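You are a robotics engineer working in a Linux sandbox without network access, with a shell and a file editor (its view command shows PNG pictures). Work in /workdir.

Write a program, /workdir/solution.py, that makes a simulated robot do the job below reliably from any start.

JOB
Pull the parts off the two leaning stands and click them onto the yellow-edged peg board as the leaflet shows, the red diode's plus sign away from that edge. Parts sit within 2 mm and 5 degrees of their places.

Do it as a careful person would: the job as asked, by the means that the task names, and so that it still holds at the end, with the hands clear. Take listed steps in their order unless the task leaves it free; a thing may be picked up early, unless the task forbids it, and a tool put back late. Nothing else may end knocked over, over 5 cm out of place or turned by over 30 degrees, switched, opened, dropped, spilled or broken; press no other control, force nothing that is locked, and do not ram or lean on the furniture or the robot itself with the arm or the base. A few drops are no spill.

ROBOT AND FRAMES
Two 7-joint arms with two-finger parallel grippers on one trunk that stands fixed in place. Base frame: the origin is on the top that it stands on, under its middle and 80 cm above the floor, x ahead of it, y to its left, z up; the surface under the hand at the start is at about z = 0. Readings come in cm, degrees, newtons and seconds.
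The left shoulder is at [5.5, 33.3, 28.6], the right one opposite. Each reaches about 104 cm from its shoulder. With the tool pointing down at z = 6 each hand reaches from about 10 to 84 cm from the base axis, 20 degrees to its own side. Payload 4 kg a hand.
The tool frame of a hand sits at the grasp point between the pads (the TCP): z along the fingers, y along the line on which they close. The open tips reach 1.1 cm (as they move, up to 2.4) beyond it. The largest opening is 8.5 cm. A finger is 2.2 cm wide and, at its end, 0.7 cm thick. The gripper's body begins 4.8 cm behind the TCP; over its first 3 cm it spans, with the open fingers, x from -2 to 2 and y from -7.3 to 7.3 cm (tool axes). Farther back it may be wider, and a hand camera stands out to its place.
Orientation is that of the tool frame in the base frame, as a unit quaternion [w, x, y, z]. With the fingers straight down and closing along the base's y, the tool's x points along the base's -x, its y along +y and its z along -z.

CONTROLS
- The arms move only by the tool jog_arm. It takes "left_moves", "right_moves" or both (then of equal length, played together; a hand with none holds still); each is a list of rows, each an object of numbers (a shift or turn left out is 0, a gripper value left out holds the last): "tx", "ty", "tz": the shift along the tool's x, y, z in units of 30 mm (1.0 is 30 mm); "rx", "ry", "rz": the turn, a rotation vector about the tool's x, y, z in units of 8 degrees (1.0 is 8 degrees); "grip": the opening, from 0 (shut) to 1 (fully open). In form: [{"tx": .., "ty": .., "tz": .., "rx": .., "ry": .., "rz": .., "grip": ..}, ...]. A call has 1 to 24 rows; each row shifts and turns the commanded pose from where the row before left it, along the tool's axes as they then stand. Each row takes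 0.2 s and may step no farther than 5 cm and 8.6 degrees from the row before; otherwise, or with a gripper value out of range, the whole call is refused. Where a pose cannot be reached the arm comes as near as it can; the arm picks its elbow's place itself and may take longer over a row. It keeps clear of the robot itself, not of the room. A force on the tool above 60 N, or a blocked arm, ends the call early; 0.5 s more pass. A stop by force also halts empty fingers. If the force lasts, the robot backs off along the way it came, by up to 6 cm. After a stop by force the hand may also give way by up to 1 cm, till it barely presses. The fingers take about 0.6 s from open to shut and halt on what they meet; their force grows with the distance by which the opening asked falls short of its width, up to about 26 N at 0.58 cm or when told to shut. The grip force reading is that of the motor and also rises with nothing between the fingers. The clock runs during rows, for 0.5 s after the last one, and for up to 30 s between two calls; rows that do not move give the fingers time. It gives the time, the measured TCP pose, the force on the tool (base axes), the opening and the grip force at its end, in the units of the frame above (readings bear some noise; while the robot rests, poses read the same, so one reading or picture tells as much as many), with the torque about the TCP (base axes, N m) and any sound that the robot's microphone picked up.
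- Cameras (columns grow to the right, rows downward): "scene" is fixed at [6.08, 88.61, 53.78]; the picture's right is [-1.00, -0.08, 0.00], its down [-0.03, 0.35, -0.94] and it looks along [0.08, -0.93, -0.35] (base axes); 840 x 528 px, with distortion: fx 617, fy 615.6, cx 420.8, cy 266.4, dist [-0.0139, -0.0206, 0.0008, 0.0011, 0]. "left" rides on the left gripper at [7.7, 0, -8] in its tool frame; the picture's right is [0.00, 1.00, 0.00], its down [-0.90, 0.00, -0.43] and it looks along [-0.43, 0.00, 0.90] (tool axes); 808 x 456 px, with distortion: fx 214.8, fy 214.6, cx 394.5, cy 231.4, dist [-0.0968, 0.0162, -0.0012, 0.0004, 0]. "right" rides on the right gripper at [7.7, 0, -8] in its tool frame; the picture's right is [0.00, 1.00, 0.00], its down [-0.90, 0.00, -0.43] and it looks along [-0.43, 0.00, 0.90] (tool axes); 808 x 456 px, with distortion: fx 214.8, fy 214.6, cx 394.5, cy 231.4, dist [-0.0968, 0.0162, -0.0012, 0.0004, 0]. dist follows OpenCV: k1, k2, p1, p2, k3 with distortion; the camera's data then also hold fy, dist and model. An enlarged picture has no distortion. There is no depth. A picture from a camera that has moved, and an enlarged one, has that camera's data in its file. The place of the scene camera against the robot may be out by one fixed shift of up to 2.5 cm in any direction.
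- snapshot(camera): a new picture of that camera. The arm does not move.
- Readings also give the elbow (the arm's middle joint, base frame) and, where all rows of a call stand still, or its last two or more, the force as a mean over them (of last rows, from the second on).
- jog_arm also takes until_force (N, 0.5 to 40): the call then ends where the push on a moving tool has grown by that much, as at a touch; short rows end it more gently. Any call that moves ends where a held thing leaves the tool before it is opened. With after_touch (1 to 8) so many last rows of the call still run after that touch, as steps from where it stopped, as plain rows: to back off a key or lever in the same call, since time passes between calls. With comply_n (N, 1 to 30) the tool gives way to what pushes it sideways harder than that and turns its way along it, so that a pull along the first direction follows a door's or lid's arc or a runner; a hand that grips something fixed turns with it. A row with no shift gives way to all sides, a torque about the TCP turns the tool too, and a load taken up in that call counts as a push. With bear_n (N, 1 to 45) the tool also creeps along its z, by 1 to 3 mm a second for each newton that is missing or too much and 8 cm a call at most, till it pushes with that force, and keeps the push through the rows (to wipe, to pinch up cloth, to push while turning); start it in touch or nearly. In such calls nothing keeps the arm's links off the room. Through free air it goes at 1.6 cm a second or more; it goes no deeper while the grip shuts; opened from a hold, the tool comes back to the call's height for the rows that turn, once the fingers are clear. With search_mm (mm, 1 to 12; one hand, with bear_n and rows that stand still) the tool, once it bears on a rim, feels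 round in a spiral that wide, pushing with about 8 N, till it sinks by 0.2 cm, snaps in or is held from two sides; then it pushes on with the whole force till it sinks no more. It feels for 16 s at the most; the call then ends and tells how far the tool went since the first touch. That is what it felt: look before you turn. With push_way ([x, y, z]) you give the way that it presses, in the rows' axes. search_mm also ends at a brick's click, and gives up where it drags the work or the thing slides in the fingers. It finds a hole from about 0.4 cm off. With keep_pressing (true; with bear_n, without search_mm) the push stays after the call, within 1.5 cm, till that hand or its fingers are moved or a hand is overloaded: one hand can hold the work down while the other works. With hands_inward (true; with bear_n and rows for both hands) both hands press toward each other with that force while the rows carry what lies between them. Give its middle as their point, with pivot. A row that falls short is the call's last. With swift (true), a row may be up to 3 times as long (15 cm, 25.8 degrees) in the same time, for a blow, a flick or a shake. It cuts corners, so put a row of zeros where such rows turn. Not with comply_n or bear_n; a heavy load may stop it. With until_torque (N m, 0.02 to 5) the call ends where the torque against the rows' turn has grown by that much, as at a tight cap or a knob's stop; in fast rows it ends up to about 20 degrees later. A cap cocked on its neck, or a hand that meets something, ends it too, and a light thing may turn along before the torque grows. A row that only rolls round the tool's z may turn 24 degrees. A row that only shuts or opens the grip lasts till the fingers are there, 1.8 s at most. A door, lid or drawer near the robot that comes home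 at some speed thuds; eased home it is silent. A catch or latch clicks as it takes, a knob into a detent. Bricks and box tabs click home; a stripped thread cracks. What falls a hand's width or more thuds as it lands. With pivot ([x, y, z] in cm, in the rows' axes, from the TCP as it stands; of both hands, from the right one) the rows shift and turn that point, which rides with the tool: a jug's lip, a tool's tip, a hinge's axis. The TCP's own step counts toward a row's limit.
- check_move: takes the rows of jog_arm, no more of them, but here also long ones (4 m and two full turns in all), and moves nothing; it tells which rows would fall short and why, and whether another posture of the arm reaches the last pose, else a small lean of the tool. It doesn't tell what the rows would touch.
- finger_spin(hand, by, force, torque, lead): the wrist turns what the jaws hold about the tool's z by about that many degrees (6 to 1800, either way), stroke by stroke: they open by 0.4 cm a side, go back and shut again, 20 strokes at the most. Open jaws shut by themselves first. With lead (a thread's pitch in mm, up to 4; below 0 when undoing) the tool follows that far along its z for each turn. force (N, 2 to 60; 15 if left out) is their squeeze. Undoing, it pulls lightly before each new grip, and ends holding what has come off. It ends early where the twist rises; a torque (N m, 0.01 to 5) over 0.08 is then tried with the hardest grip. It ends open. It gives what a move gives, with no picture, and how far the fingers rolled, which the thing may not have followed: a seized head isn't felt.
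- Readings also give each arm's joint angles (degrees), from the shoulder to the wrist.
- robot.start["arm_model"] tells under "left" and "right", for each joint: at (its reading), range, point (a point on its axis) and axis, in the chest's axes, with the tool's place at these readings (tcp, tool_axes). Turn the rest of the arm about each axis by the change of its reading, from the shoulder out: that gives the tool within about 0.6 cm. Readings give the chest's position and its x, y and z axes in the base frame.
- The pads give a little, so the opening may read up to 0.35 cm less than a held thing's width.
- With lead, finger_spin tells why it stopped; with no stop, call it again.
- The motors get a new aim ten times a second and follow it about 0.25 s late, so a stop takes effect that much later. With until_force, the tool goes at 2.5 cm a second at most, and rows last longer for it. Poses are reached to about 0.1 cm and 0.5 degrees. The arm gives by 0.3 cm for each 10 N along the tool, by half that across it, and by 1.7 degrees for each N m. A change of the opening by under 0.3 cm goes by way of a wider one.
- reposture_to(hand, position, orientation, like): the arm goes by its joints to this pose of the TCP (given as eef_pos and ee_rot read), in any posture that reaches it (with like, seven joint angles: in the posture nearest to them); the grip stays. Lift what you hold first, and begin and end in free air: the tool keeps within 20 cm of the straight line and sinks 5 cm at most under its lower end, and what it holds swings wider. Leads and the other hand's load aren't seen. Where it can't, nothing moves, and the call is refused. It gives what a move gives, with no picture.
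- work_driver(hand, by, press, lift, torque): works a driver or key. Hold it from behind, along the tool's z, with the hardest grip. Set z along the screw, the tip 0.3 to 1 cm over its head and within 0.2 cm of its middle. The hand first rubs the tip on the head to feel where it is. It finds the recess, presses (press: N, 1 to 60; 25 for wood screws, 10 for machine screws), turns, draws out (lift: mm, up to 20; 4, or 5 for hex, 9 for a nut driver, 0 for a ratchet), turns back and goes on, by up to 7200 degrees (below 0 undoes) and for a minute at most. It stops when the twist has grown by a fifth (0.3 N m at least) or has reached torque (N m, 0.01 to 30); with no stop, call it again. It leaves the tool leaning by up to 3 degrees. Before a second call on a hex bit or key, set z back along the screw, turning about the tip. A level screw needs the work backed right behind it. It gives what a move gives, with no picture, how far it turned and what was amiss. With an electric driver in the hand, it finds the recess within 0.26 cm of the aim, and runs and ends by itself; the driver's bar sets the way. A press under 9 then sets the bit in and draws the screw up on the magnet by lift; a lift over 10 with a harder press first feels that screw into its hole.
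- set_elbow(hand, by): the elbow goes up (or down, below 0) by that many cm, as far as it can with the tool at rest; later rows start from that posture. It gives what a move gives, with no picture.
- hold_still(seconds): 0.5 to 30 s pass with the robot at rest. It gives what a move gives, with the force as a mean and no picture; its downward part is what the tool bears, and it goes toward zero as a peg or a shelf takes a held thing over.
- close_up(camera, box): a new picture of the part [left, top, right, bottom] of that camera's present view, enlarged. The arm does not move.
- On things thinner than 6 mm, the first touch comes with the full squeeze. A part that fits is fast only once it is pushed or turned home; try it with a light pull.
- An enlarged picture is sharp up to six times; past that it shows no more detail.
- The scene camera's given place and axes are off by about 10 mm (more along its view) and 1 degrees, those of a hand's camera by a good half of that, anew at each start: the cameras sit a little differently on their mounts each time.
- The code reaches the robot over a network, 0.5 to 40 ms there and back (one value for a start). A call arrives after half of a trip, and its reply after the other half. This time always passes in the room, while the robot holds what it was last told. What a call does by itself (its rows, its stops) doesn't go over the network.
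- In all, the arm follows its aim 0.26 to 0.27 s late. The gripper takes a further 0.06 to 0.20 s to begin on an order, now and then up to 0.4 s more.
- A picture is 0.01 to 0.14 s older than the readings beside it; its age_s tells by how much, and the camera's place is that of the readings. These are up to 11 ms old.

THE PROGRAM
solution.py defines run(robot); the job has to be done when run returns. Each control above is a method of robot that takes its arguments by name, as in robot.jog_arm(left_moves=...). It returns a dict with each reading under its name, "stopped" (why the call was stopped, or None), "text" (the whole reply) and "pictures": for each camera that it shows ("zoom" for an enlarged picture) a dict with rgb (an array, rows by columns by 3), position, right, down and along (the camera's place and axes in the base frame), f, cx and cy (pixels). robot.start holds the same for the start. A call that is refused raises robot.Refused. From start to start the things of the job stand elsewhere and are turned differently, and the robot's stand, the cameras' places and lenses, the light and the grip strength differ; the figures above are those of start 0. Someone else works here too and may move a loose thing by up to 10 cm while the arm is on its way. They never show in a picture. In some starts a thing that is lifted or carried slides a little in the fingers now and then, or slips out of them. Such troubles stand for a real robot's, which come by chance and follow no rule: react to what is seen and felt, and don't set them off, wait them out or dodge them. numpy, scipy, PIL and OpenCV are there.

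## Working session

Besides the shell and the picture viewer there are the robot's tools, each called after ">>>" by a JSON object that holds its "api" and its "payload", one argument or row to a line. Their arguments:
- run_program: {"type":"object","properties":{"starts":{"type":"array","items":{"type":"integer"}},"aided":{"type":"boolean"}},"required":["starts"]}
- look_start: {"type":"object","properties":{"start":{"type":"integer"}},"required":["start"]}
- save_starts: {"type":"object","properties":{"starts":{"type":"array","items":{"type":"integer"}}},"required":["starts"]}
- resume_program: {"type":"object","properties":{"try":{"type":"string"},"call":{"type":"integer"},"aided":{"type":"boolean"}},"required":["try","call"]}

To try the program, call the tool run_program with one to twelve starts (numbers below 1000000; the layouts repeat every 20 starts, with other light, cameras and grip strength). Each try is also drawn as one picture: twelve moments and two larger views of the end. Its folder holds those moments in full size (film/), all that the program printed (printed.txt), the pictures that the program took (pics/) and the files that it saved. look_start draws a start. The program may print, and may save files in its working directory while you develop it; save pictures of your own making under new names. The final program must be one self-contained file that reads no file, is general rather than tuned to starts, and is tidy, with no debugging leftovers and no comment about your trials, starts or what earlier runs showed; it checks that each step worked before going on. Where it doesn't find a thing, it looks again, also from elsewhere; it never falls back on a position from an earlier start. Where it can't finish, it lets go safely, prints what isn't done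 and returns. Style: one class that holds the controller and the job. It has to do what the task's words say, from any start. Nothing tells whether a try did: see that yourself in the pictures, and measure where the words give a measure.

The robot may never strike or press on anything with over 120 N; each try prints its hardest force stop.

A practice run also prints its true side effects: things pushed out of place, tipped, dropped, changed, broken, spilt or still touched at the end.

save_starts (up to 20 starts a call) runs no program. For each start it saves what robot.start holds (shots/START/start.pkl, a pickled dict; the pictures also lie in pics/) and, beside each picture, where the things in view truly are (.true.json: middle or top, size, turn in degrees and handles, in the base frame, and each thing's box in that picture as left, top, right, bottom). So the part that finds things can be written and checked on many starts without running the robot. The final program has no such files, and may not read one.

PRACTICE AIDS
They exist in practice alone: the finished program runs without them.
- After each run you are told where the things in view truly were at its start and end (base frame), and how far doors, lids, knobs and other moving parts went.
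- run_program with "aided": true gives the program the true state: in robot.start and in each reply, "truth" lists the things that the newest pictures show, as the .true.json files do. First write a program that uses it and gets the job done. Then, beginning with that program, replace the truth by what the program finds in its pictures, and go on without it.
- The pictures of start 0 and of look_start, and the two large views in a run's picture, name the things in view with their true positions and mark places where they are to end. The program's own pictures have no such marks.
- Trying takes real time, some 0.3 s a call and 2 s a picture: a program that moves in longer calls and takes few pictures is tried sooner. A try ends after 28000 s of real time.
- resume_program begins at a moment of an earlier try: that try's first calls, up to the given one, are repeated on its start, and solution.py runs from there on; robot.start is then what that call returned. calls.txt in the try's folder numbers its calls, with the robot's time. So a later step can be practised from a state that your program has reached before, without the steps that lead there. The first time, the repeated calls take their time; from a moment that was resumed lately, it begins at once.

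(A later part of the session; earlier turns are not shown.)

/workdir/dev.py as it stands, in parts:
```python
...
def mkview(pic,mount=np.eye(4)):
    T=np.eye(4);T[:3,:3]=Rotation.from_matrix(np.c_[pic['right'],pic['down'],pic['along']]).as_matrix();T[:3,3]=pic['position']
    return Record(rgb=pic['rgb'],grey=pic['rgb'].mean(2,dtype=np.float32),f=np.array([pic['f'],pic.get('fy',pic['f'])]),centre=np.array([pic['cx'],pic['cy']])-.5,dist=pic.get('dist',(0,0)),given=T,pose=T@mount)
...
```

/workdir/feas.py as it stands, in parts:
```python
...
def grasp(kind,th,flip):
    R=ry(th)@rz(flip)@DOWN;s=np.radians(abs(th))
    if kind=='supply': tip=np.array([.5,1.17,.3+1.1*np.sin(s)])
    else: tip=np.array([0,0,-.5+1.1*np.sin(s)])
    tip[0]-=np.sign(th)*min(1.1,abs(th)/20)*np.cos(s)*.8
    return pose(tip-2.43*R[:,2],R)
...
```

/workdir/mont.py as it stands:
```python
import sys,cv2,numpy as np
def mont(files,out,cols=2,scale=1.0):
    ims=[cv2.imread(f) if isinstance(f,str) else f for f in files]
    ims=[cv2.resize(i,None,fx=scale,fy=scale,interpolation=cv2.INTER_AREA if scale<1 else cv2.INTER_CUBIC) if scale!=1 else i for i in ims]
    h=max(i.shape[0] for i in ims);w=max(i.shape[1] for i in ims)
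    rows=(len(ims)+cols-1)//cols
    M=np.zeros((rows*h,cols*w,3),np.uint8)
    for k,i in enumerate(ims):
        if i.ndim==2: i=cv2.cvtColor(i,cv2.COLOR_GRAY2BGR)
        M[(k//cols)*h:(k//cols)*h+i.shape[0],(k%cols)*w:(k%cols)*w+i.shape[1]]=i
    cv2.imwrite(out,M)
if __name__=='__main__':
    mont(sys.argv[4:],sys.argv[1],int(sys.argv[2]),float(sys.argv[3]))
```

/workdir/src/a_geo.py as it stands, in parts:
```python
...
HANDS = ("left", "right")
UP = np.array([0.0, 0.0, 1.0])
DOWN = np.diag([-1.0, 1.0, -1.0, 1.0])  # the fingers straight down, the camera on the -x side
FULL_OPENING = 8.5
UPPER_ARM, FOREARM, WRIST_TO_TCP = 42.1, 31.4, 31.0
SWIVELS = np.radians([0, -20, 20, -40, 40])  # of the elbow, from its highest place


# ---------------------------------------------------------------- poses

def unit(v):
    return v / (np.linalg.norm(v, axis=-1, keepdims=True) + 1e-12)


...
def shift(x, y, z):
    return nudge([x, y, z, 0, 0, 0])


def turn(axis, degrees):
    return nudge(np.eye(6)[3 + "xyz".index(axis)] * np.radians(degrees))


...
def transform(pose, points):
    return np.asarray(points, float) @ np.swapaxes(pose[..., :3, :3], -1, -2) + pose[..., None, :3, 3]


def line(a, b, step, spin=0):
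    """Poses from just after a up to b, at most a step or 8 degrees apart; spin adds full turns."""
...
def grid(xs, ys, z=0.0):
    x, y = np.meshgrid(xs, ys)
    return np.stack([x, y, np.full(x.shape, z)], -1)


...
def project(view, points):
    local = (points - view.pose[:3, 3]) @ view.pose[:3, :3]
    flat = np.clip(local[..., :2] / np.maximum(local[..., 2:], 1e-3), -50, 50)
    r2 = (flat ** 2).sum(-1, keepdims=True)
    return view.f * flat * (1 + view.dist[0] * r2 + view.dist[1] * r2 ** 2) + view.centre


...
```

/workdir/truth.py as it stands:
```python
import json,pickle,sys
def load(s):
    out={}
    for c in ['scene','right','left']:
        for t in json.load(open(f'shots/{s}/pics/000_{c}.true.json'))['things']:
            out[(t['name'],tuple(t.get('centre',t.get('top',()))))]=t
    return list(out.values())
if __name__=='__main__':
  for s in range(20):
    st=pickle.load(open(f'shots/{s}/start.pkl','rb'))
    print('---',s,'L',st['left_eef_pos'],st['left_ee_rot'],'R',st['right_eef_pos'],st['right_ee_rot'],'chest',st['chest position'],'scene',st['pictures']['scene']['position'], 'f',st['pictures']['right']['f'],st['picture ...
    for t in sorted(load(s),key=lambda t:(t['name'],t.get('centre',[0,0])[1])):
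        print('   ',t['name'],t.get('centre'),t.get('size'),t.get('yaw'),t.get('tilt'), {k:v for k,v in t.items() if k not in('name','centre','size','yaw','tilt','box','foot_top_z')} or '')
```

View /workdir/v/a.png

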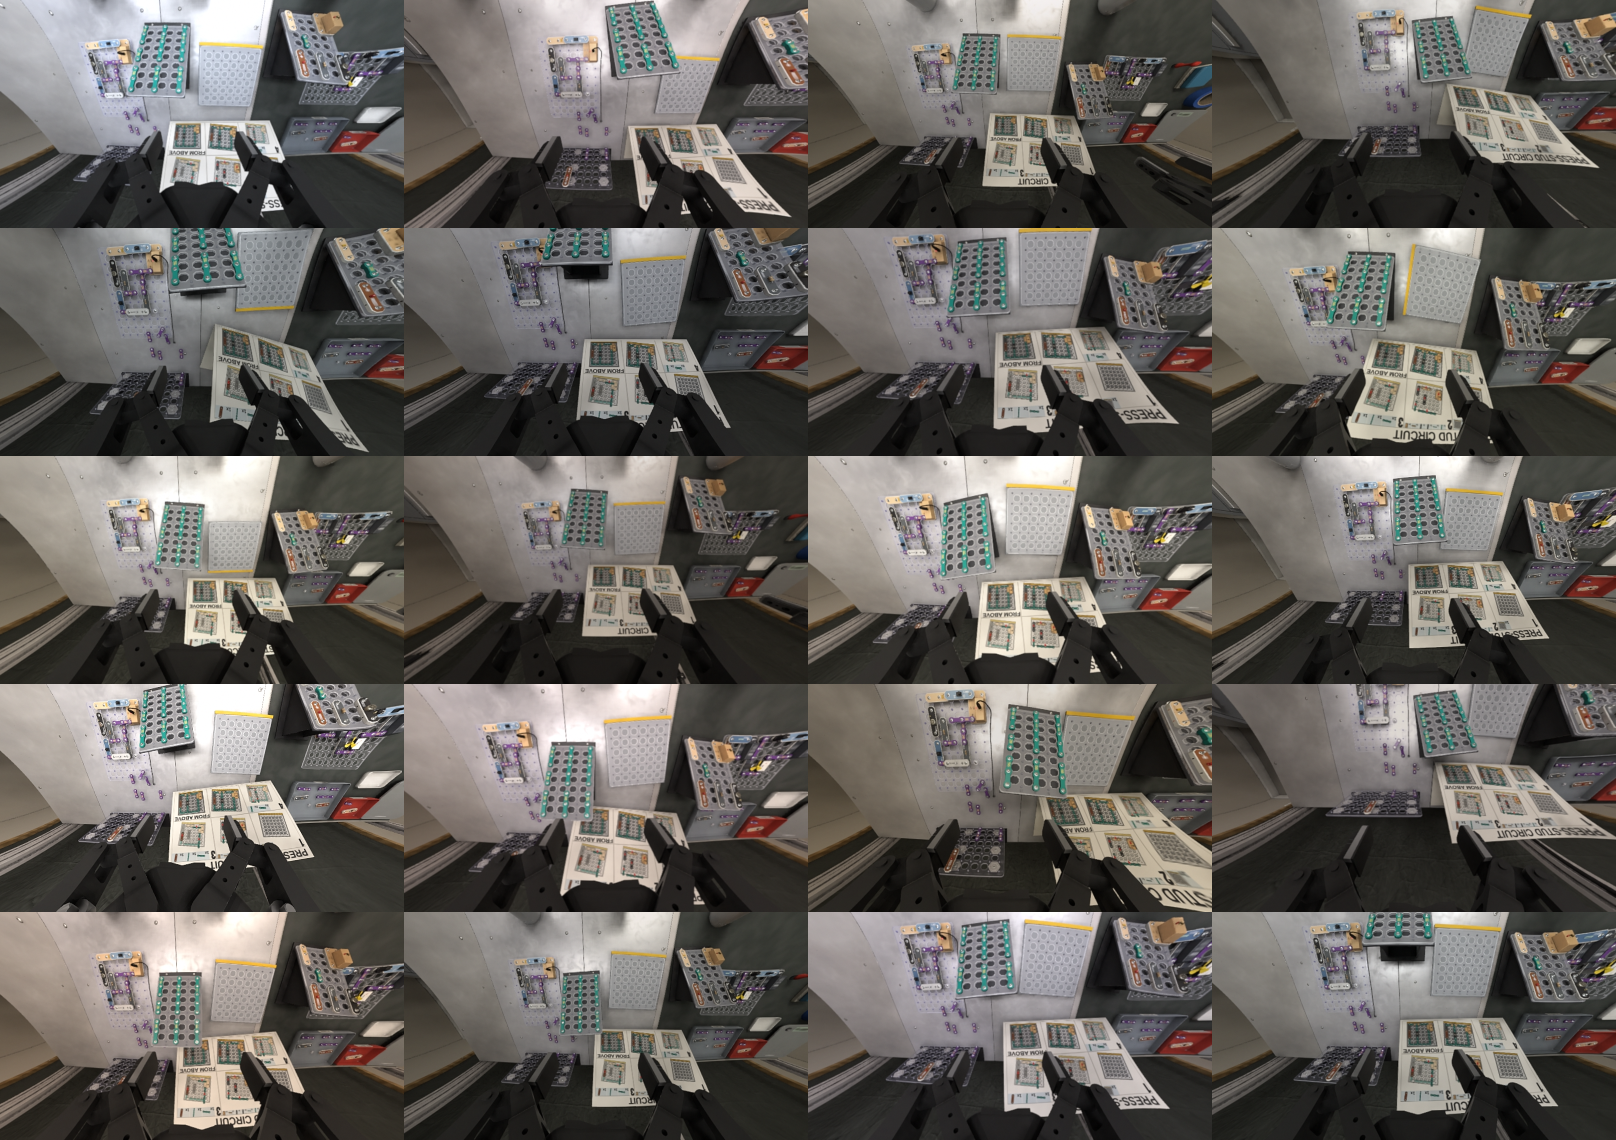

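```bash
cd /workdir && python -c "
import pickle,json
st=pickle.load(open('shots/0/start.pkl','rb'))
for h in ('left','right'): print(json.dumps(st['arm_model'][h]))
print([k for k in st])
print(st['text'][-1500:])
for s in range(20):
    st=pickle.load(open(f'shots/{s}/start.pkl','rb'))
    print(s,st['left_eef_pos'],st['left_joint angles'],st['right_eef_pos'],st['right_joint angles'],st['pictures']['scene']['position'],st['chest position'])
"; cat runs/018_start12/printed.txt | head -40; cat solution.py | tail -40
```

```text
{"at": [-58.23, 33.65, -93.4, 91.82, 33.62, 90.3, 144.35], "range": [[-175.0, 175.0], [-126.0, 126.0], [-175.0, 175.0], [2.0, 145.0], [-175.0, 175.0], [-117.0, 117.0], [-175.0, 175.0]], "point": [[6.0, 33.0, -12.83], [5.54, 33.28, 0.0], [11.14, 43.53, 17.52], [16.97, 53.01, 35.38], [33.6, 40.44, 35.87], [42.2, 34.26, 35.93], [42.21, 34.25, 19.19]], "axis": [[0.0, 0.0, -1.0], [-0.8502, 0.5265, 0.0], [0.2918, 0.4711, 0.8324], [0.488, 0.6752, -0.5532], [0.813, -0.5823, 0.0064], [0.5823, 0.813, 0.0006], [0.0014, -0.0002, -1.0]], "slides": [false, false, false, false, false, false, false], "tcp": [42.23, 34.24, 4.98], "tool_axes": [[-1.0, -0.0006, -0.0014], [-0.0006, 1.0, -0.0002], [0.0014, -0.0002, -1.0]]}
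{"at": [37.88, 17.47, -6.77, 86.34, 2.09, 76.31, 135.16], "range": [[-175.0, 175.0], [-126.0, 126.0], [-175.0, 175.0], [2.0, 145.0], [-175.0, 175.0], [-117.0, 117.0], [-175.0, 175.0]], "point": [[6.0, -33.0, -12.83], [6.33, -33.42, 0.0], [11.71, -30.05, 20.07], [16.25, -25.71, 40.16], [30.16, -10.98, 35.25], [37.45, -3.71, 32.74], [37.44, -3.7, 16.0]], "axis": [[0.0, 0.0, 1.0], [-0.6141, 0.7893, 0.0], [-0.237, -0.1844, -0.9539], [-0.6985, 0.7147, 0.0354], [-0.689, -0.6851, 0.2367], [-0.7051, 0.7091, 0.0], [0.0, -0.0001, 1.0]], "slides": [false, false, false, false, false, false, false], "tcp": [37.44, -3.7, 1.79], "tool_axes": [[-1.0, 0.0001, 0.0], [0.0001, 1.0, 0.0001], [0.0, 0.0001, -1.0]]}
['stopped', 'text', 't', 'left_eef_pos', 'left_ee_rot', 'left_force', 'left_wrist_torque', 'left_opening', 'left_grasp_force', 'left_joint angles', 'left_elbow', 'right_eef_pos', 'right_ee_rot', 'right_force', 'right_wrist_torque', 'right_opening', 'right_grasp_force', 'right_joint angles', 'right_elbow', 'chest position', 'chest axes', 'pictures', 'arm_model']
t: 0.0
left_eef_pos: [42.24, 34.24, 33.54]
left_ee_rot: [0.001, 0.0, 1.0, 0.0]
left_force: [0.8, 0.6, -0.1]
left_wrist_torque: [0.0, 0.0, -0.04]
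left_opening: 8.54
left_grasp_force: 0.1
left_joint angles: [-58.2, 33.7, -93.4, 91.8, 33.6, 90.3, 144.4]
left_elbow: [16.91, 53.51, 64.16]
right_eef_pos: [37.43, -3.71, 30.4]
right_ee_rot: [0.0, 0.0, 1.0, 0.0]
right_force: [0.6, 0.1, -0.2]
right_wrist_torque: [0.0, -0.02, 0.01]
right_opening: 8.56
right_grasp_force: 0.0
right_joint angles: [37.9, 17.5, -6.8, 86.3, 2.1, 76.3, 135.2]
right_elbow: [16.46, -25.43, 68.77]
chest position: [0.01, -0.01, 28.59]
chest axes: [[1.0, -0.0002, 0.0], [0.0002, 1.0, 0.0], [0.0, 0.0, 1.0]]
0 [42.24, 34.24, 33.54] [-58.2, 33.7, -93.4, 91.8, 33.6, 90.3, 144.4] [37.43, -3.71, 30.4] [37.9, 17.5, -6.8, 86.3, 2.1, 76.3, 135.2] [ 6.08 88.61 53.78] [0.01, -0.01, 28.59]
1 [31.09, 33.9, 40.16] [89.8, -29.0, 52.6, 98.2, 23.0, 99.6, 143.1] [37.28, 5.2, 31.01] [51.4, 25.6, 1.3, 72.7, -0.6, 81.6, 129.9] [-121.92   91.76  144.16] [0.01, 0.0, 28.56]
2 [46.46, 28.21, 34.71] [-33.4, 22.1, -59.1, 82.7, 18.8, 85.7, 154.8] [37.29, -4.95, 39.47] [41.7, 14.6, 0.0, 73.4, 0.0, 92.0, 138.3] [-126.87   29.79  119.45] [0.01, 0.01, 28.58]
3 [41.87, 45.99, 38.4] [11.5, 10.0, 39.2, 83.2, -6.3, 89.0, -152.6] [45.98, 0.59, 36.43] [39.7, 29.6, -0.3, 56.3, 0.2, 94.0, 140.0] [-56.42 188.68  66.93] [0.01, -0.02, 28.57]
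4 [35.21, 51.89, 34.09] [-11.4, 4.9, 24.1, 95.4, -2.0, 80.1, -144.2] [37.37, 4.34, 27.46] [49.8, 25.9, -0.1, 78.9, 0.0, 75.2, 130.1] [-89.26  51.92 143.78] [-0.01, -0.01, 28.6]
5 [43.74, 32.3, 31.12] [-52.1, 37.1, -91.5, 93.1, 37.1, 88.4, 138.9] [44.74, -10.63, 30.39] [7.8, 22.9, -33.1, 82.3, 12.5, 78.5, 138.7] [-61.54  47.77 136.63] [0.01, 0.01, 28.57]
6 [38.81, 24.65, 31.83] [-30.1, 8.7, -50.5, 98.5, 6.9, 76.1, 158.3] [45.16, -8.69, 30.15] [15.8, 23.4, -24.3, 80.2, 9.6, 78.4, 139.8] [-106.41   33.99  130.85] [-0.01, -0.02, 28.59]
7 [37.24, 26.96, 39.92] [1.7, 0.8, -9.2, 88.9, 0.1, 90.4, 169.2] [37.48, -3.33, 30.64] [39.1, 17.7, -5.6, 85.4, 1.8, 76.9, 135.1] [-7.67  1.49 77.28] [0.01, -0.01, 28.59]
8 [42.51, 33.89, 31.74] [121.7, -45.7, 72.7, 97.2, 43.6, 97.0, 130.9] [36.62, -8.58, 34.98] [23.7, 11.9, -18.6, 85.9, 3.9, 82.8, 137.5] [-8.3   2.88 77.08] [-0.01, -0.03, 28.56]
9 [44.08, 31.83, 32.8] [-51.1, 33.0, -87.3, 90.1, 33.0, 88.4, 143.2] [36.42, -9.48, 40.05] [35.6, 9.7, -2.4, 78.6, 0.4, 91.7, 142.0] [-38.49  45.38 146.01] [-0.0, -0.02, 28.58]
10 [47.28, 41.16, 33.42] [34.7, 24.5, 70.3, 85.2, -23.0, 86.4, -144.6] [37.46, -3.48, 29.62] [37.7, 18.0, -7.3, 87.0, 2.3, 75.1, 134.7] [-7.39  1.37 77.5 ] [0.0, -0.0, 28.57]
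11 [32.42, 48.79, 38.68] [-25.8, -1.0, 5.2, 92.8, 0.1, 88.2, -149.0] [36.92, 7.12, 35.51] [54.5, 27.1, 4.2, 62.1, -1.9, 90.8, 129.2] [-54.24 185.42  83.78] [-0.0, -0.01, 28.58]
12 [44.18, 31.63, 38.7] [56.0, 16.6, 74.2, 83.3, -16.0, 91.9, -163.0] [45.35, -7.62, 34.07] [20.9, 22.9, -18.7, 72.7, 7.2, 85.5, 141.2] [-7.93  0.21 76.97] [-0.01, 0.01, 28.58]
13 [48.78, 39.37, 29.61] [24.4, 21.4, 47.6, 88.3, -16.0, 77.4, -155.3] [37.43, -3.71, 29.75] [38.6, 17.6, -5.8, 87.3, 1.8, 75.2, 135.4] [ 9.46 84.98 91.59] [-0.0, 0.01, 28.58]
14 [42.14, 62.32, 32.45] [-23.7, 22.0, 23.9, 77.1, -8.8, 82.7, -132.9] [37.44, 3.82, 27.46] [49.2, 25.4, -0.2, 79.7, 0.1, 74.9, 130.5] [-64.69 190.86  82.93] [0.01, 0.0, 28.57]
15 [46.74, 51.19, 30.22] [2.5, 21.6, 39.3, 84.7, -13.8, 78.6, -142.5] [45.97, 0.96, 37.05] [39.9, 30.1, -0.5, 54.3, 0.3, 95.4, 139.6] [-22.43 112.68  66.97] [0.02, -0.01, 28.57]
16 [44.22, 31.57, 39.64] [-45.3, 20.5, -69.5, 78.4, 19.2, 93.9, 158.4] [36.79, -7.89, 32.09] [26.4, 13.2, -16.2, 89.5, 3.9, 77.8, 137.0] [-63.65  43.15 145.6 ] [-0.0, -0.01, 28.57]
17 [32.07, 19.65, 38.55] [35.6, -3.2, 8.2, 95.2, 0.4, 88.0, 152.6] [36.56, -8.84, 37.66] [24.8, 11.2, -16.9, 81.7, 3.2, 87.6, 138.5] [-1.93 84.79 64.36] [0.0, -0.0, 28.59]
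18 [32.4, 19.14, 37.58] [23.8, -2.0, -3.5, 95.8, -0.1, 86.2, 152.7] [44.97, -9.52, 30.71] [10.8, 23.5, -30.7, 80.4, 11.9, 79.4, 138.4] [-120.06   18.07  136.72] [-0.01, -0.0, 28.57]
19 [43.84, 37.74, 33.62] [117.8, -44.0, 75.2, 91.8, 42.8, 98.8, 140.2] [44.67, -10.84, 31.52] [7.8, 22.2, -32.6, 81.0, 12.0, 80.2, 139.4] [-28.95 126.99  74.44] [-0.01, -0.0, 28.59]
go left [25. 58. 38.] err [ 0.04 -0.15 -0.01] [ 0.23 -0.23  0.11] F [-0.4, 0.5, 0.3] t 2.5 
-0.15 -0.15 -0.21  0.1|-0.13 -0.16 -0.16  0.0|-0.13 -0.16 -0.16  0.0|-0.13 -0.17 -0.16  0.0|-0.13 -0.16 -0.16  0.0|-0.13 -0.17 -0.16  0.0|-0.13 -0.16 -0.16  0.0|-0.13 -0.17 -0.16  0.0|
-0.14  0.08 -0.11  0.0|-0.14  0.08 -0.11  0.0|-0.14  0.08 -0.10  0.0|-0.14  0.08 -0.10  0.0|-0.14  0.08 -0.10  0.0|-0.14  0.08 -0.10  0.0|-0.14  0.08 -0.10  0.0|-0.14  0.08 -0.10  0.0|
-0.08  0.01 -0.10  0.0|-0.08  0.01 -0.10  0.0|-0.07  0.01 -0.09  0.0|-0.08  0.01 -0.10  0.0|
-0.06 -0.03  0.15  0.0|-0.04 -0.01  0.20  0.1|-0.04 -0.01  0.20  0.1|-0.04 -0.02  0.19  0.2|-0.04 -0.01  0.20  0.2|-0.04 -0.02  0.20  0.1|-0.04 -0.01  0.20  0.2|-0.04 -0.01  0.20  0.2|
-0.01 -0.05  0.12  0.2|-0.02 -0.06  0.13  0.1|-0.02 -0.05  0.14  0.1|-0.02 -0.05  0.14  0.1|-0.02 -0.05  0.14  0.1|-0.02 -0.05  0.14  0.1|-0.02 -0.05  0.14  0.1|-0.02 -0.05  0.14  0.1|
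-0.04  0.06 -0.04  0.1|-0.04  0.05 -0.03  0.1|-0.04  0.05 -0.03  0.1|-0.04  0.05 -0.03  0.1|
 0.06  0.30 -0.41  0.2| 0.08  0.29 -0.37  0.1| 0.08  0.29 -0.37  0.1| 0.08  0.29 -0.38  0.2| 0.08  0.29 -0.37  0.1| 0.08  0.29 -0.37  0.1| 0.08  0.29 -0.37  0.1| 0.08  0.29 -0.37  0.2|
-0.09  0.15 -0.12  0.2|-0.09  0.17 -0.11  0.2|-0.08  0.17 -0.10  0.1|-0.08  0.17 -0.11  0.1|-0.08  0.17 -0.11  0.1|-0.08  0.17 -0.11  0.1|-0.08  0.17 -0.11  0.1|-0.08  0.17 -0.11  0.1|
-0.07  0.11  0.01  0.1|-0.08  0.11  0.02  0.2|-0.07  0.11  0.02  0.1|-0.07  0.11  0.02  0.1|
-0.19 -0.02 -0.07  0.2|-0.18 -0.03 -0.02  0.1|-0.18 -0.05 -0.00  0.1|-0.18 -0.05 -0.01  0.2|-0.18 -0.05 -0.01  0.1|-0.18 -0.05 -0.01  0.2|-0.18 -0.05 -0.01  0.1|-0.18 -0.05 -0.01  0.1|
-0.06  0.07 -0.02  0.2|-0.07  0.06 -0.01  0.2|-0.07  0.06 -0.01  0.1|-0.07  0.06 -0.01  0.2|-0.07  0.06 -0.01  0.2|-0.07  0.06 -0.01  0.2|-0.07  0.06 -0.01  0.2|-0.07  0.06 -0.01  0.2|
 0.04  0.06 -0.07  0.2| 0.04  0.07 -0.06  0.2| 0.04  0.07 -0.05  0.1| 0.04  0.07 -0.06  0.2|
right [46.5, 15.7, -6.8, 85.8, 1.8, 78.7, -63.5] [ 46.37  15.73  -7.    85.71   1.94  78.68 -63.48]
-0.04  0.00 -0.02  0.1|-0.04  0.00 -0.03  0.1|-0.04  0.00 -0.02  0.1|-0.04  0.00 -0.02  0.1|-0.04  0.00 -0.02  0.1|-0.04  0.00 -0.02  0.1|-0.04  0.00 -0.02  0.1|-0.04  0.00 -0.02  0.1|
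 0.18 -0.07  0.06  0.3| 0.17 -0.09  0.04  0.3| 0.17 -0.08  0.05  0.3| 0.17 -0.08  0.05  0.3| 0.17 -0.08  0.05  0.3| 0.17 -0.09  0.04  0.3| 0.17 -0.09  0.04  0.3| 0.17 -0.09  0.05  0.3|
["stopped in row 20 (right hand): the force on the tool changed by as much as was asked; the commanded pose now lies on the row's line, as far along as the tool got"]
 0.00  0.00  0.00  0.0| 0.00  0.00  0.01  0.2| 0.00  0.00  0.01  0.2| 0.00  0.00  0.01  0.2|
 0.16 -0.22 -0.00  0.3| 0.15 -0.23 -0.06  0.2| 0.15 -0.23 -0.06  0.2| 0.15 -0.23 -0.05  0.2| 0.15 -0.23 -0.06  0.2| 0.15 -0.23 -0.05  0.2| 0.15 -0.23 -0.06  0.2| 0.15 -0.23 -0.06  0.2|
        seeds = np.array([[wrap(heading + swing * 0.9), 0.3 + 0.3 * abs(swing), swing, 1.7, -0.4 * swing, 1.2, roll]
                          for swing in (0, -0.7, 0.7, -1.4, 1.4) for roll in (-1.8, 0, 1.8)])
        q, ok = self.inverse(p[None], R[None], seeds)
        return q[ok]
def quat(R):
    q=Rot.from_matrix(R).as_quat(); return [float(v) for v in (q[3],*q[:3])]
def rep(d,h,p,R):
    a=Arm(d.r.start,h);p=np.array(p,float);Q=a.postures(p,R)
    if not len(Q): print('no IK',p);return False
    cost=(((Q-(a.low+a.high)/2)/(a.high-a.low)*2)**6).sum(1)-a.forward(Q)[2][:,3,2]/60
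    for k in np.argsort(cost)[:3]:
        try:
            d.last=d.r.reposture_to(hand=h,position=[float(v) for v in p],orientation=quat(R),like=[float(v) for v in np.degrees(Q[k])]);d.cmd[h]=(p,R);print(h,d.last[h+'_joint angles'],np.degrees(Q[k]));d.jog(h,[{}]);return True
        except d.r.Refused as e: print('refused',p,e)
    return False
def run(robot):
    d=Dev(robot)
    h='right'
    def err():
        p,R=d.pose(h);p0,R0=d.cmd[h]
        return '%5.2f %5.2f %5.2f %4.1f|'%(*(p-p0),np.degrees(Rot.from_matrix(R0.T@R).magnitude()))
    def mv(p,R,step=4):
        d.jog(h,d.rows(*d.cmd[h],np.array(p,float),R,step=step))
    def watch(n=7):
        s=err()
        for k in range(n):
            d.jog(h,[{}]);s+=err()
        print(s)
    d.go('left',[25,58,38],DOWN)
    for p,R in (([36,8,8],DOWN),([32,12,7],rz(-90)@DOWN),([40,5,7],rz(-90)@ry(24)@DOWN),([30,10,7],ry(24)@DOWN)):
        p=np.array(p,float)
        mv(p+[0,0,10],R);mv(p,R);watch()
        mv(p+[.15,-.1,-1],R,.5);watch()
        mv(p+[.15,-.1,-1.6],R,.1);watch(3)
        mv(p+[0,0,10],R)
    mv([30,5,32],DOWN)
    rep(d,h,[32,0,32],rz(170)@DOWN);watch()
    mv([34,8,8],rz(180)@DOWN);watch()
    d.jog(h,[{'tz':.1}]*20,until_force=5);print([l for l in d.last['text'].split('\n') if 'stop' in l]);watch(3)
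    p,R=d.cmd[h];mv(p+[0,0,5],R);watch()
```

```bash
cd /workdir && python -c "
import truth
for t in truth.load(0): print(t)
" | cut -c1-260; ls runs/018_start12 runs/018_start12/film | head -40
```

```text
{'name': 'yellow-edged peg board', 'centre': [33.6, 6.7, 0.8], 'size': [20.4, 21.1, 1.5], 'yaw': -91.0, 'tilt': 0, 'foot_top_z': [0.0, 1.5], 'box': [166, 55, 308, 189]}
{'name': 'supply block', 'centre': [17.5, 31.2, 5.4], 'size': [4.7, 7.7, 2.6], 'yaw': -93.0, 'tilt': 38, 'foot_top_z': [2.1, 8.8], 'box': [349, -21, 388, 24]}
{'name': 'fuse card', 'centre': [17.4, 21.4, 4.8], 'size': [7.7, 2.1, 1.0], 'yaw': -3.0, 'tilt': 38, 'foot_top_z': [2.1, 7.6], 'box': [285, -18, 311, 22]}
{'name': 'sounder card', 'centre': [29.0, 32.0, 13.5], 'size': [7.7, 2.1, 1.1], 'yaw': -3.0, 'tilt': 38, 'foot_top_z': [10.7, 16.3], 'box': [359, 52, 383, 106]}
{'name': 'resistor card', 'centre': [28.7, 26.4, 13.5], 'size': [7.7, 2.1, 1.2], 'yaw': -3.0, 'tilt': 38, 'foot_top_z': [10.7, 16.3], 'box': [308, 51, 336, 105]}
{'name': 'long link', 'centre': [23.9, -7.6, 6.5], 'size': [12.6, 1.4, 1.0], 'yaw': -2.0, 'tilt': 38, 'foot_top_z': [2.3, 10.8], 'box': [82, 26, 130, 99]}
{'name': 'medium link', 'centre': [32.7, -8.0, 13.4], 'size': [7.0, 1.4, 1.0], 'yaw': -2.0, 'tilt': 38, 'foot_top_z': [10.9, 16.0], 'box': [58, 103, 96, 151]}
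{'name': 'diode card', 'centre': [28.4, 20.8, 13.5], 'size': [7.7, 2.1, 1.1], 'yaw': -3.0, 'tilt': 38, 'foot_top_z': [10.7, 16.3], 'box': [259, 50, 290, 105]}
{'name': 'long link', 'centre': [23.7, -13.2, 6.5], 'size': [12.6, 1.4, 1.0], 'yaw': -2.0, 'tilt': 38, 'foot_top_z': [2.3, 10.8], 'box': [24, 14, 94, 97]}
{'name': 'medium link', 'centre': [32.5, -13.6, 13.4], 'size': [7.0, 1.4, 1.0], 'yaw': -2.0, 'tilt': 38, 'foot_top_z': [10.9, 16.0], 'box': [-3, 95, 53, 149]}
{'name': 'medium link', 'centre': [21.2, -18.7, 4.8], 'size': [7.0, 1.4, 1.0], 'yaw': -2.0, 'tilt': 38, 'foot_top_z': [2.3, 7.4], 'box': [-14, 5, 49, 60]}
{'name': 'medium link', 'centre': [32.3, -19.2, 13.4], 'size': [7.0, 1.4, 1.0], 'yaw': -2.0, 'tilt': 38, 'foot_top_z': [10.9, 16.0], 'box': [-89, 82, -2, 143]}
{'name': 'short link', 'centre': [23.1, 23.9, 9.1], 'size': [4.2, 1.4, 1.0], 'yaw': -3.0, 'tilt': 38, 'foot_top_z': [7.4, 10.8], 'box': [301, 22, 317, 48]}
{'name': 'short link', 'centre': [26.8, -19.0, 9.1], 'size': [4.2, 1.4, 1.0], 'yaw': -2.0, 'tilt': 38, 'foot_top_z': [7.4, 10.8], 'box': [-32, 53, 19, 90]}
{'name': 'link stand', 'centre': [27.4, -13.4, 7.8], 'size': [14.0, 20.0, 15.6], 'yaw': -92.0, 'tilt': 0, 'foot_top_z': [0.0, 15.6], 'box': [-118, -26, 197, 157]}
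{'name': 'leaflet', 'centre': [60.3, 5.8, 13.3], 'size': [42.0, 19.3, 26.5], 'yaw': -90.0, 'tilt': 0, 'foot_top_z': [0.0, 26.5], 'box': [53, 214, 366, 392]}
runs/018_start12:
calls.txt
film
film.png
pics
printed.txt
solution.py

runs/018_start12/film:
00_0s.png
01_11s.png
02_23s.png
03_28s.png
04_40s.png
05_51s.png
06_63s.png
07_75s.png
08_95s.png
09_101s.png
10_113s.png
11_122s.png
```

```bash
cd /workdir && python -c "
from dev import *
ims=[]
for s in (2,3,9,14,6,15):
    st=pickle.load(open(f'shots/{s}/start.pkl','rb'));v=mkview(st['pictures']['scene']);im=v.rgb[...,::-1].copy()
    for p,c in (((18,62),(0,0,255)),((22,-52),(0,255,0))):
        a,b=project(v,np.array([[*p,0],[*p,70.]]));cv2.line(im,tuple(a.astype(int)),tuple(b.astype(int)),c,2)
    ims.append(im)
mont(ims,'v/a.png',2,.9)"
```

```text
(no output)
```

View /workdir/v/a.png

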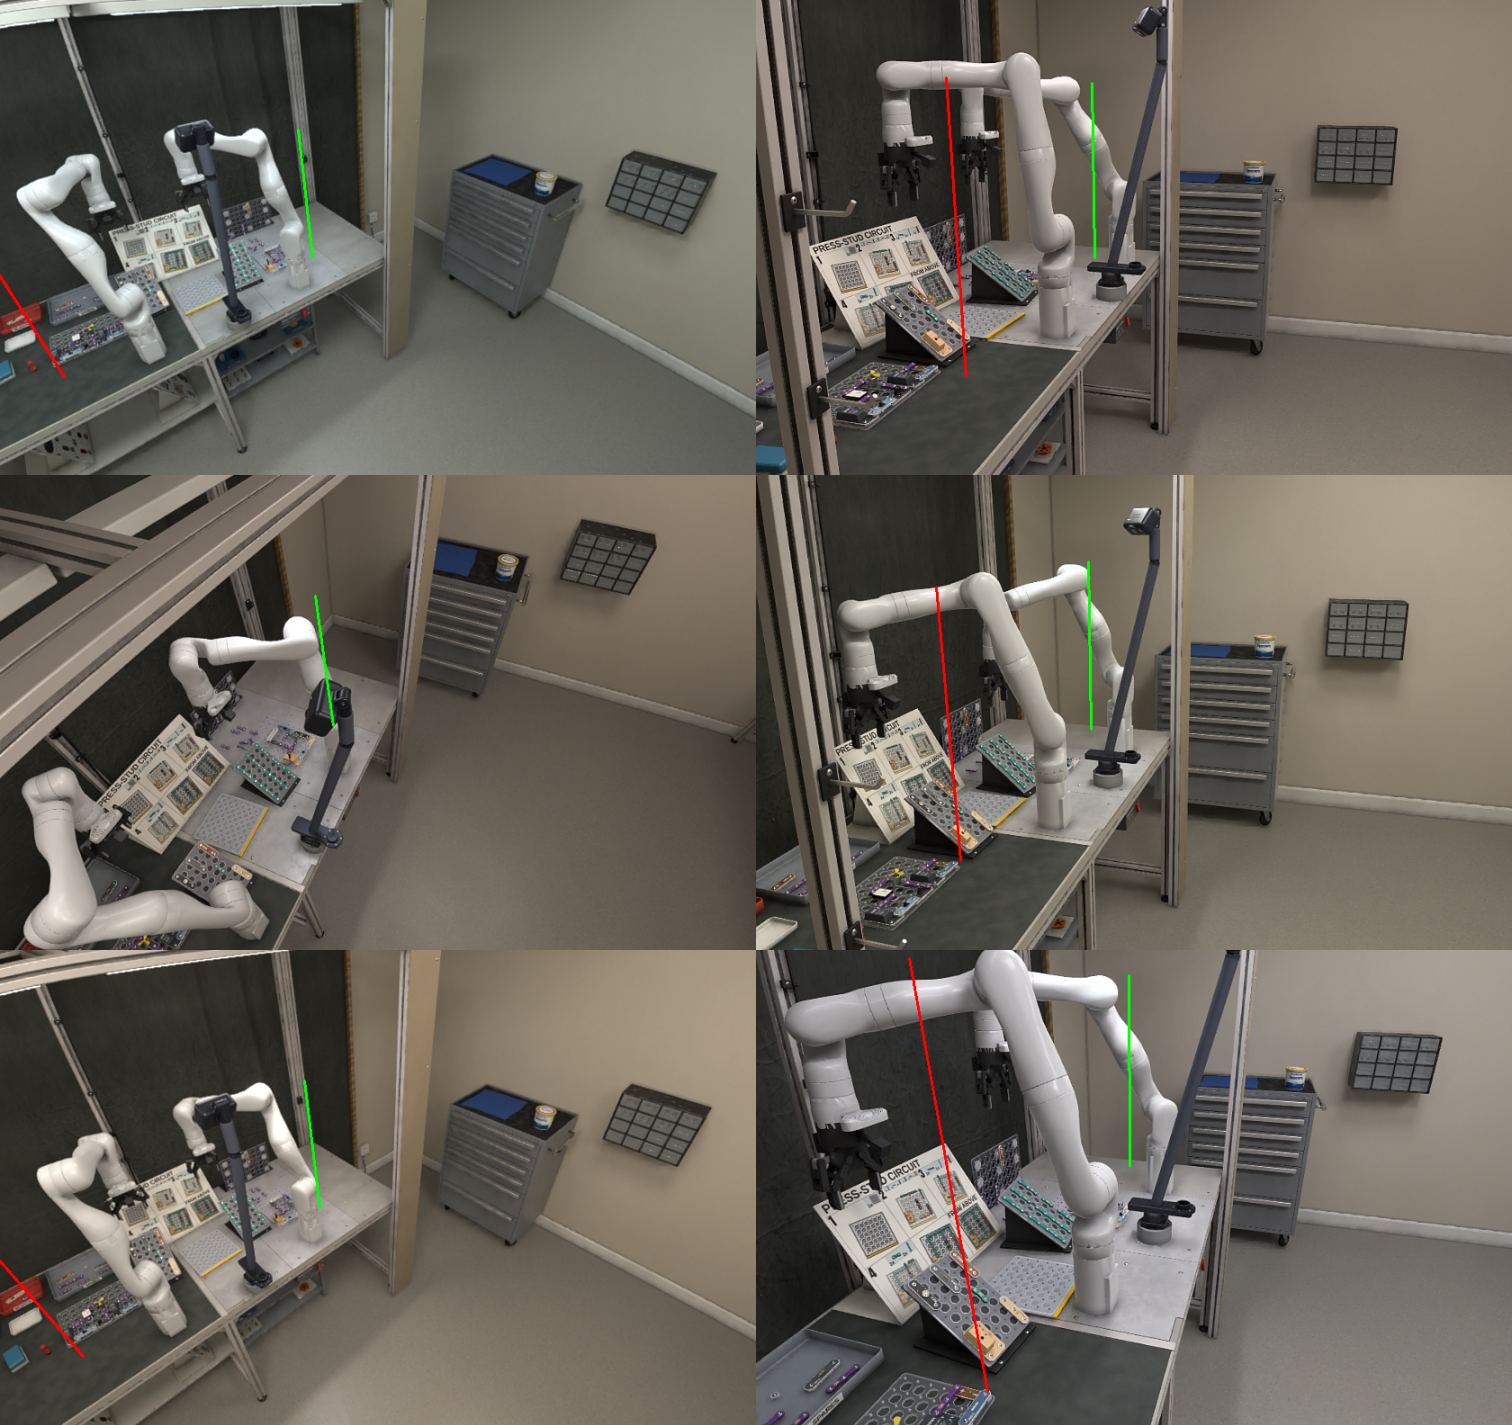

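```bash
cd /workdir && cat > src/b_arm.py <<'EOF'

# ---------------------------------------------------------------- the hand and what it may hit

def tip_reach(opening):
    """How far the fingertips stand beyond the TCP."""
    return np.sqrt(5.7 ** 2 - (opening / 2 - 0.58) ** 2) - 3.26


def hand_shape(opening):
    """Balls (x, y, z, radius) that outline the hand; those at the fingers' ends are bare points."""
    side, tip, knuckle = opening / 2, tip_reach(opening), 5.4 + 0.12 * opening
    quarter = [(1.1, side + y, tip - z, 0) for z in (0, 0.5, 1, 1.6, 2.3) for y in (0, min(0.7 + 0.8 * z, 1.4))]
    quarter += [(0.4, side + 0.7, tip, 0), (0.5, side + 0.7, tip - 3.4, 0.9), (0.6, side + 2.3, tip - 4.8, 1.2),
                (0.9, (knuckle + side + 2.3) / 2, -4.6, 1.3), (1.1, knuckle, -6.7, 1.25), (1, knuckle - 1.3, -8.2, 1.4)]
    body = [(0, 0, z, 4.3) for z in range(-27, -11, 3)] + [(0, 0, -31, 4.9), (-3.3, 0, -9.5, 2.6), (5, 0, -11.5, 1.6)]
    body += [(x, y * sign, z, 2.6) for x, y, z in ((7.9, 1.2, -9.4), (6, 2.8, -15)) for sign in (-1, 1)]
    return np.concatenate([np.array(quarter) * (x, y, 1, 1) for x in (-1, 1) for y in (-1, 1)] + [body])


def part_shape(kind, pose):
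    """Bare points that outline a part at a pose."""
    length, width = kind.half - 0.1
    points = [*grid(np.linspace(-length, length, 9), (-width, width)).reshape(-1, 3), *product(*zip(*kind.bump))]
    return np.c_[transform(pose, points), np.zeros(len(points))]


def block(pose, low, high, radius=0):
    """A box between two corners, swollen by a radius."""
    return np.linalg.inv(pose @ shift(*np.add(low, high) / 2)), np.subtract(high, low) / 2, radius


def rod(a, b, radius):
    pose, way = shift(*a), np.subtract(b, a)
    pose[:3, :3] = Rotation.align_vectors([way], [UP])[0].as_matrix()
    return block(pose, (0, 0, 0), UP * np.linalg.norm(way), radius)


def gaps(poses, shape, solids):
    """For each pose, the least distance from a shape to the solids."""
    inverses, halves, radii = (np.array(column, np.float32) for column in zip(*solids))
    least = [[]]
    for first in range(0, len(poses), 40):
        points = transform(poses[first:first + 40], shape[:, :3]).astype(np.float32)
        over = [np.abs(points @ inverses[:, i, :3].T + inverses[:, i, 3]) - halves[:, i] for i in range(3)]
        outside = np.sqrt(sum(np.maximum(part, 0) ** 2 for part in over))
        distance = np.where(outside > 0, outside, np.maximum.reduce(over)) - radii
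        least.append((distance.min(2) - shape[:, 3]).min(1))
    return np.concatenate(least)


def joint_angles(shoulder, poses, swivel=0.0):
    """A Gen3 arm's joint angles in degrees for tool poses, with the elbow swivelled from its highest place."""
    wrist = poses[:, :3, 3] - WRIST_TO_TCP * poses[:, :3, 2] - shoulder
    along, span = unit(wrist), np.linalg.norm(wrist, axis=1, keepdims=True)
    high = unit(UP - along * along[:, 2:])
    foot = np.minimum((UPPER_ARM ** 2 - FOREARM ** 2 + span ** 2) / (2 * span), UPPER_ARM - 1e-3)
    out = np.cos(swivel) * high + np.sin(swivel) * np.cross(along, high)
    elbow = foot * along + np.sqrt(UPPER_ARM ** 2 - foot ** 2) * out
    links = [np.broadcast_to(UP, wrist.shape), unit(elbow), unit(wrist - elbow), poses[:, :3, 2]]
    bends = [unit(np.cross(a, b)) for a, b in zip(links, links[1:])]
    bends[0] *= np.sign((bends[0] * bends[1]).sum(1, keepdims=True))
    hinges = [np.array([0, 1, 0]), *bends, -poses[:, :3, 1]]
    mirror = np.sign(shoulder[1]) * np.array([-1, 1, 1, 1])

    def angle(a, b, axis):
        return np.degrees(np.arctan2((np.cross(a, b) * axis).sum(1), (a * b).sum(1)))

    angles = np.zeros((len(poses), 7))
    angles[:, ::2] = np.transpose([angle(*triple) for triple in zip(hinges, hinges[1:], links)]) * mirror
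    angles[:, 1::2] = np.transpose([angle(*triple) for triple in zip(links, links[1:], bends)])
    return angles


def in_reach(shoulder, poses):
    wrist = poses[:, :3, 3] - WRIST_TO_TCP * poses[:, :3, 2] - shoulder
    span = np.linalg.norm(wrist, axis=1)
    bend = np.min([joint_angles(shoulder, poses, swivel)[:, 5] for swivel in SWIVELS], 0)
    return (span > 25.3) & (span < 72.5) & (np.hypot(*wrist.T[:2]) > 14) & (bend < 114)


def grasps(kind):
    """The ways to hold a part: the tool's pose on it, the width between the fingers, and a cost."""
    found = []
    for heading, hold, tilt in product((0, 90, 180, 270), (0, *kind.holds, *np.negative(kind.holds)), TILTS):
        lengthwise = heading % 180 > 0
        width = 2 * kind.half[0 if lengthwise else 1]
        if width > FULL_OPENING - 0.7 or lengthwise and hold:
            continue
        slope = np.tan(np.radians(abs(tilt))) + 1e-6
        corner = min(1.1, (1 / slope - slope) / 6)  # so that the patch of contact is centred
        side = np.copysign(1, tilt)
        pose = (turn("z", heading) @ shift(hold + side * corner, 0, TIP_GAP) @ turn("y", tilt) @ DOWN
                @ shift(side * 1.1, 0, -tip_reach(width)))
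        found.append(Record(pose=pose, width=width, opening=width + 0.8,
                            cost=max(0.5 * tilt, -1.2 * tilt) + 15 * lengthwise + 25 * (hold != 0)))
    return sorted(found, key=lambda grasp: grasp.cost)
EOF
python - <<'EOF'
import re
s=open('/workdir/src/a_geo.py').read()
s=s.replace('''SWIVELS = np.radians([0, -20, 20, -40, 40])  # of the elbow, from its highest place
''','''SWIVELS = np.radians([0, -20, 20, -40, 40])  # of the elbow, from its highest place
TILTS = (0, 12, -12, 24, -24, 36, -36, -42, 46)  # of the hand on a part; above 0 its camera is on the upper side
TIP_GAP = 0.18  # from the lowest corner of a finger to the underside of the part that it holds
''')
open('/workdir/src/a_geo.py','w').write(s)
EOF
cat > t3.py <<'EOF'
from dev import *
for s in (0,1,2,3,4,11,12):
    st=pickle.load(open(f'shots/{s}/start.pkl','rb'))
    for h in HANDS:
        T=shift(*st[h+'_eef_pos']);T[:3,:3]=Rotation.from_quat(np.roll(st[h+'_ee_rot'],-1)).as_matrix()
        sh=np.array([6,33 if h=='left' else -33,28.6])
        A=np.array([joint_angles(sh,T[None],w)[0] for w in np.radians(np.arange(-100,100,1))]);q=np.array(st[h+'_joint angles'])
        k=np.abs(A-q).sum(1).argmin();print(h,q,A[k].round(1),k-100)
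print(tip_reach(np.array([0,1.38,2.06,4.74,7.6,8.5])))
EOF
python t3.py
```

```text
left [-58.2  33.7 -93.4  91.8  33.6  90.3 144.4] [-61.9  26.5 -89.7  93.4  26.6  86.7 150.7] -39
right [ 37.9  17.5  -6.8  86.3   2.1  76.3 135.2] [ 37.1  17.3  -8.   86.5   2.5  76.4 134.6] 3
left [ 89.8 -29.   52.6  98.2  23.   99.6 143.1] [ 90.9 -27.5  53.5  96.9  22.1  99.6 143.2] -47
right [ 51.4  25.6   1.3  72.7  -0.6  81.6 129.9] [ 51.8  25.7   1.9  72.6  -0.9  81.6 130.1] -1
left [-33.4  22.1 -59.1  82.7  18.8  85.7 154.8] [-34.9  20.3 -60.   84.1  17.6  85.6 155.2] -24
right [ 41.7  14.6   0.   73.4   0.   92.  138.3] [ 41.9  14.6   0.   73.3  -0.   92.1 138.1] 0
left [  11.5   10.    39.2   83.2   -6.3   89.  -152.6] [  10.2   11.1   38.    82.1   -6.8   89.1 -152.6] 10
right [ 39.7  29.6  -0.3  56.3   0.2  94.  140. ] [ 40.   29.6  -0.   56.3  -0.   93.9 140. ] 0
left [ -11.4    4.9   24.1   95.4   -2.    80.1 -144.2] [ -13.5    5.6   21.7   94.7   -2.1   80.1 -144.6] 3
right [ 49.8  25.9  -0.1  78.9   0.   75.2 130.1] [ 50.   25.9   0.   78.8  -0.   75.2 130. ] 0
left [ -25.8   -1.     5.2   92.8    0.1   88.2 -149. ] [ -30.9   -0.8   -0.    92.7   -0.    88.1 -149.1] 0
right [ 54.5  27.1   4.2  62.1  -1.9  90.8 129.2] [ 54.3  27.2   3.5  61.9  -1.6  90.9 128.8] -2
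left [  56.    16.6   74.2   83.3  -16.    91.9 -163. ] [  52.4   18.4   71.    81.6  -17.4   92.  -162.9] 26
right [ 20.9  22.9 -18.7  72.7   7.2  85.5 141.2] [ 20.8  22.4 -18.9  73.2   7.1  85.5 141.1] 9
[2.41 2.44 2.42 2.15 1.44 1.1 ]
```

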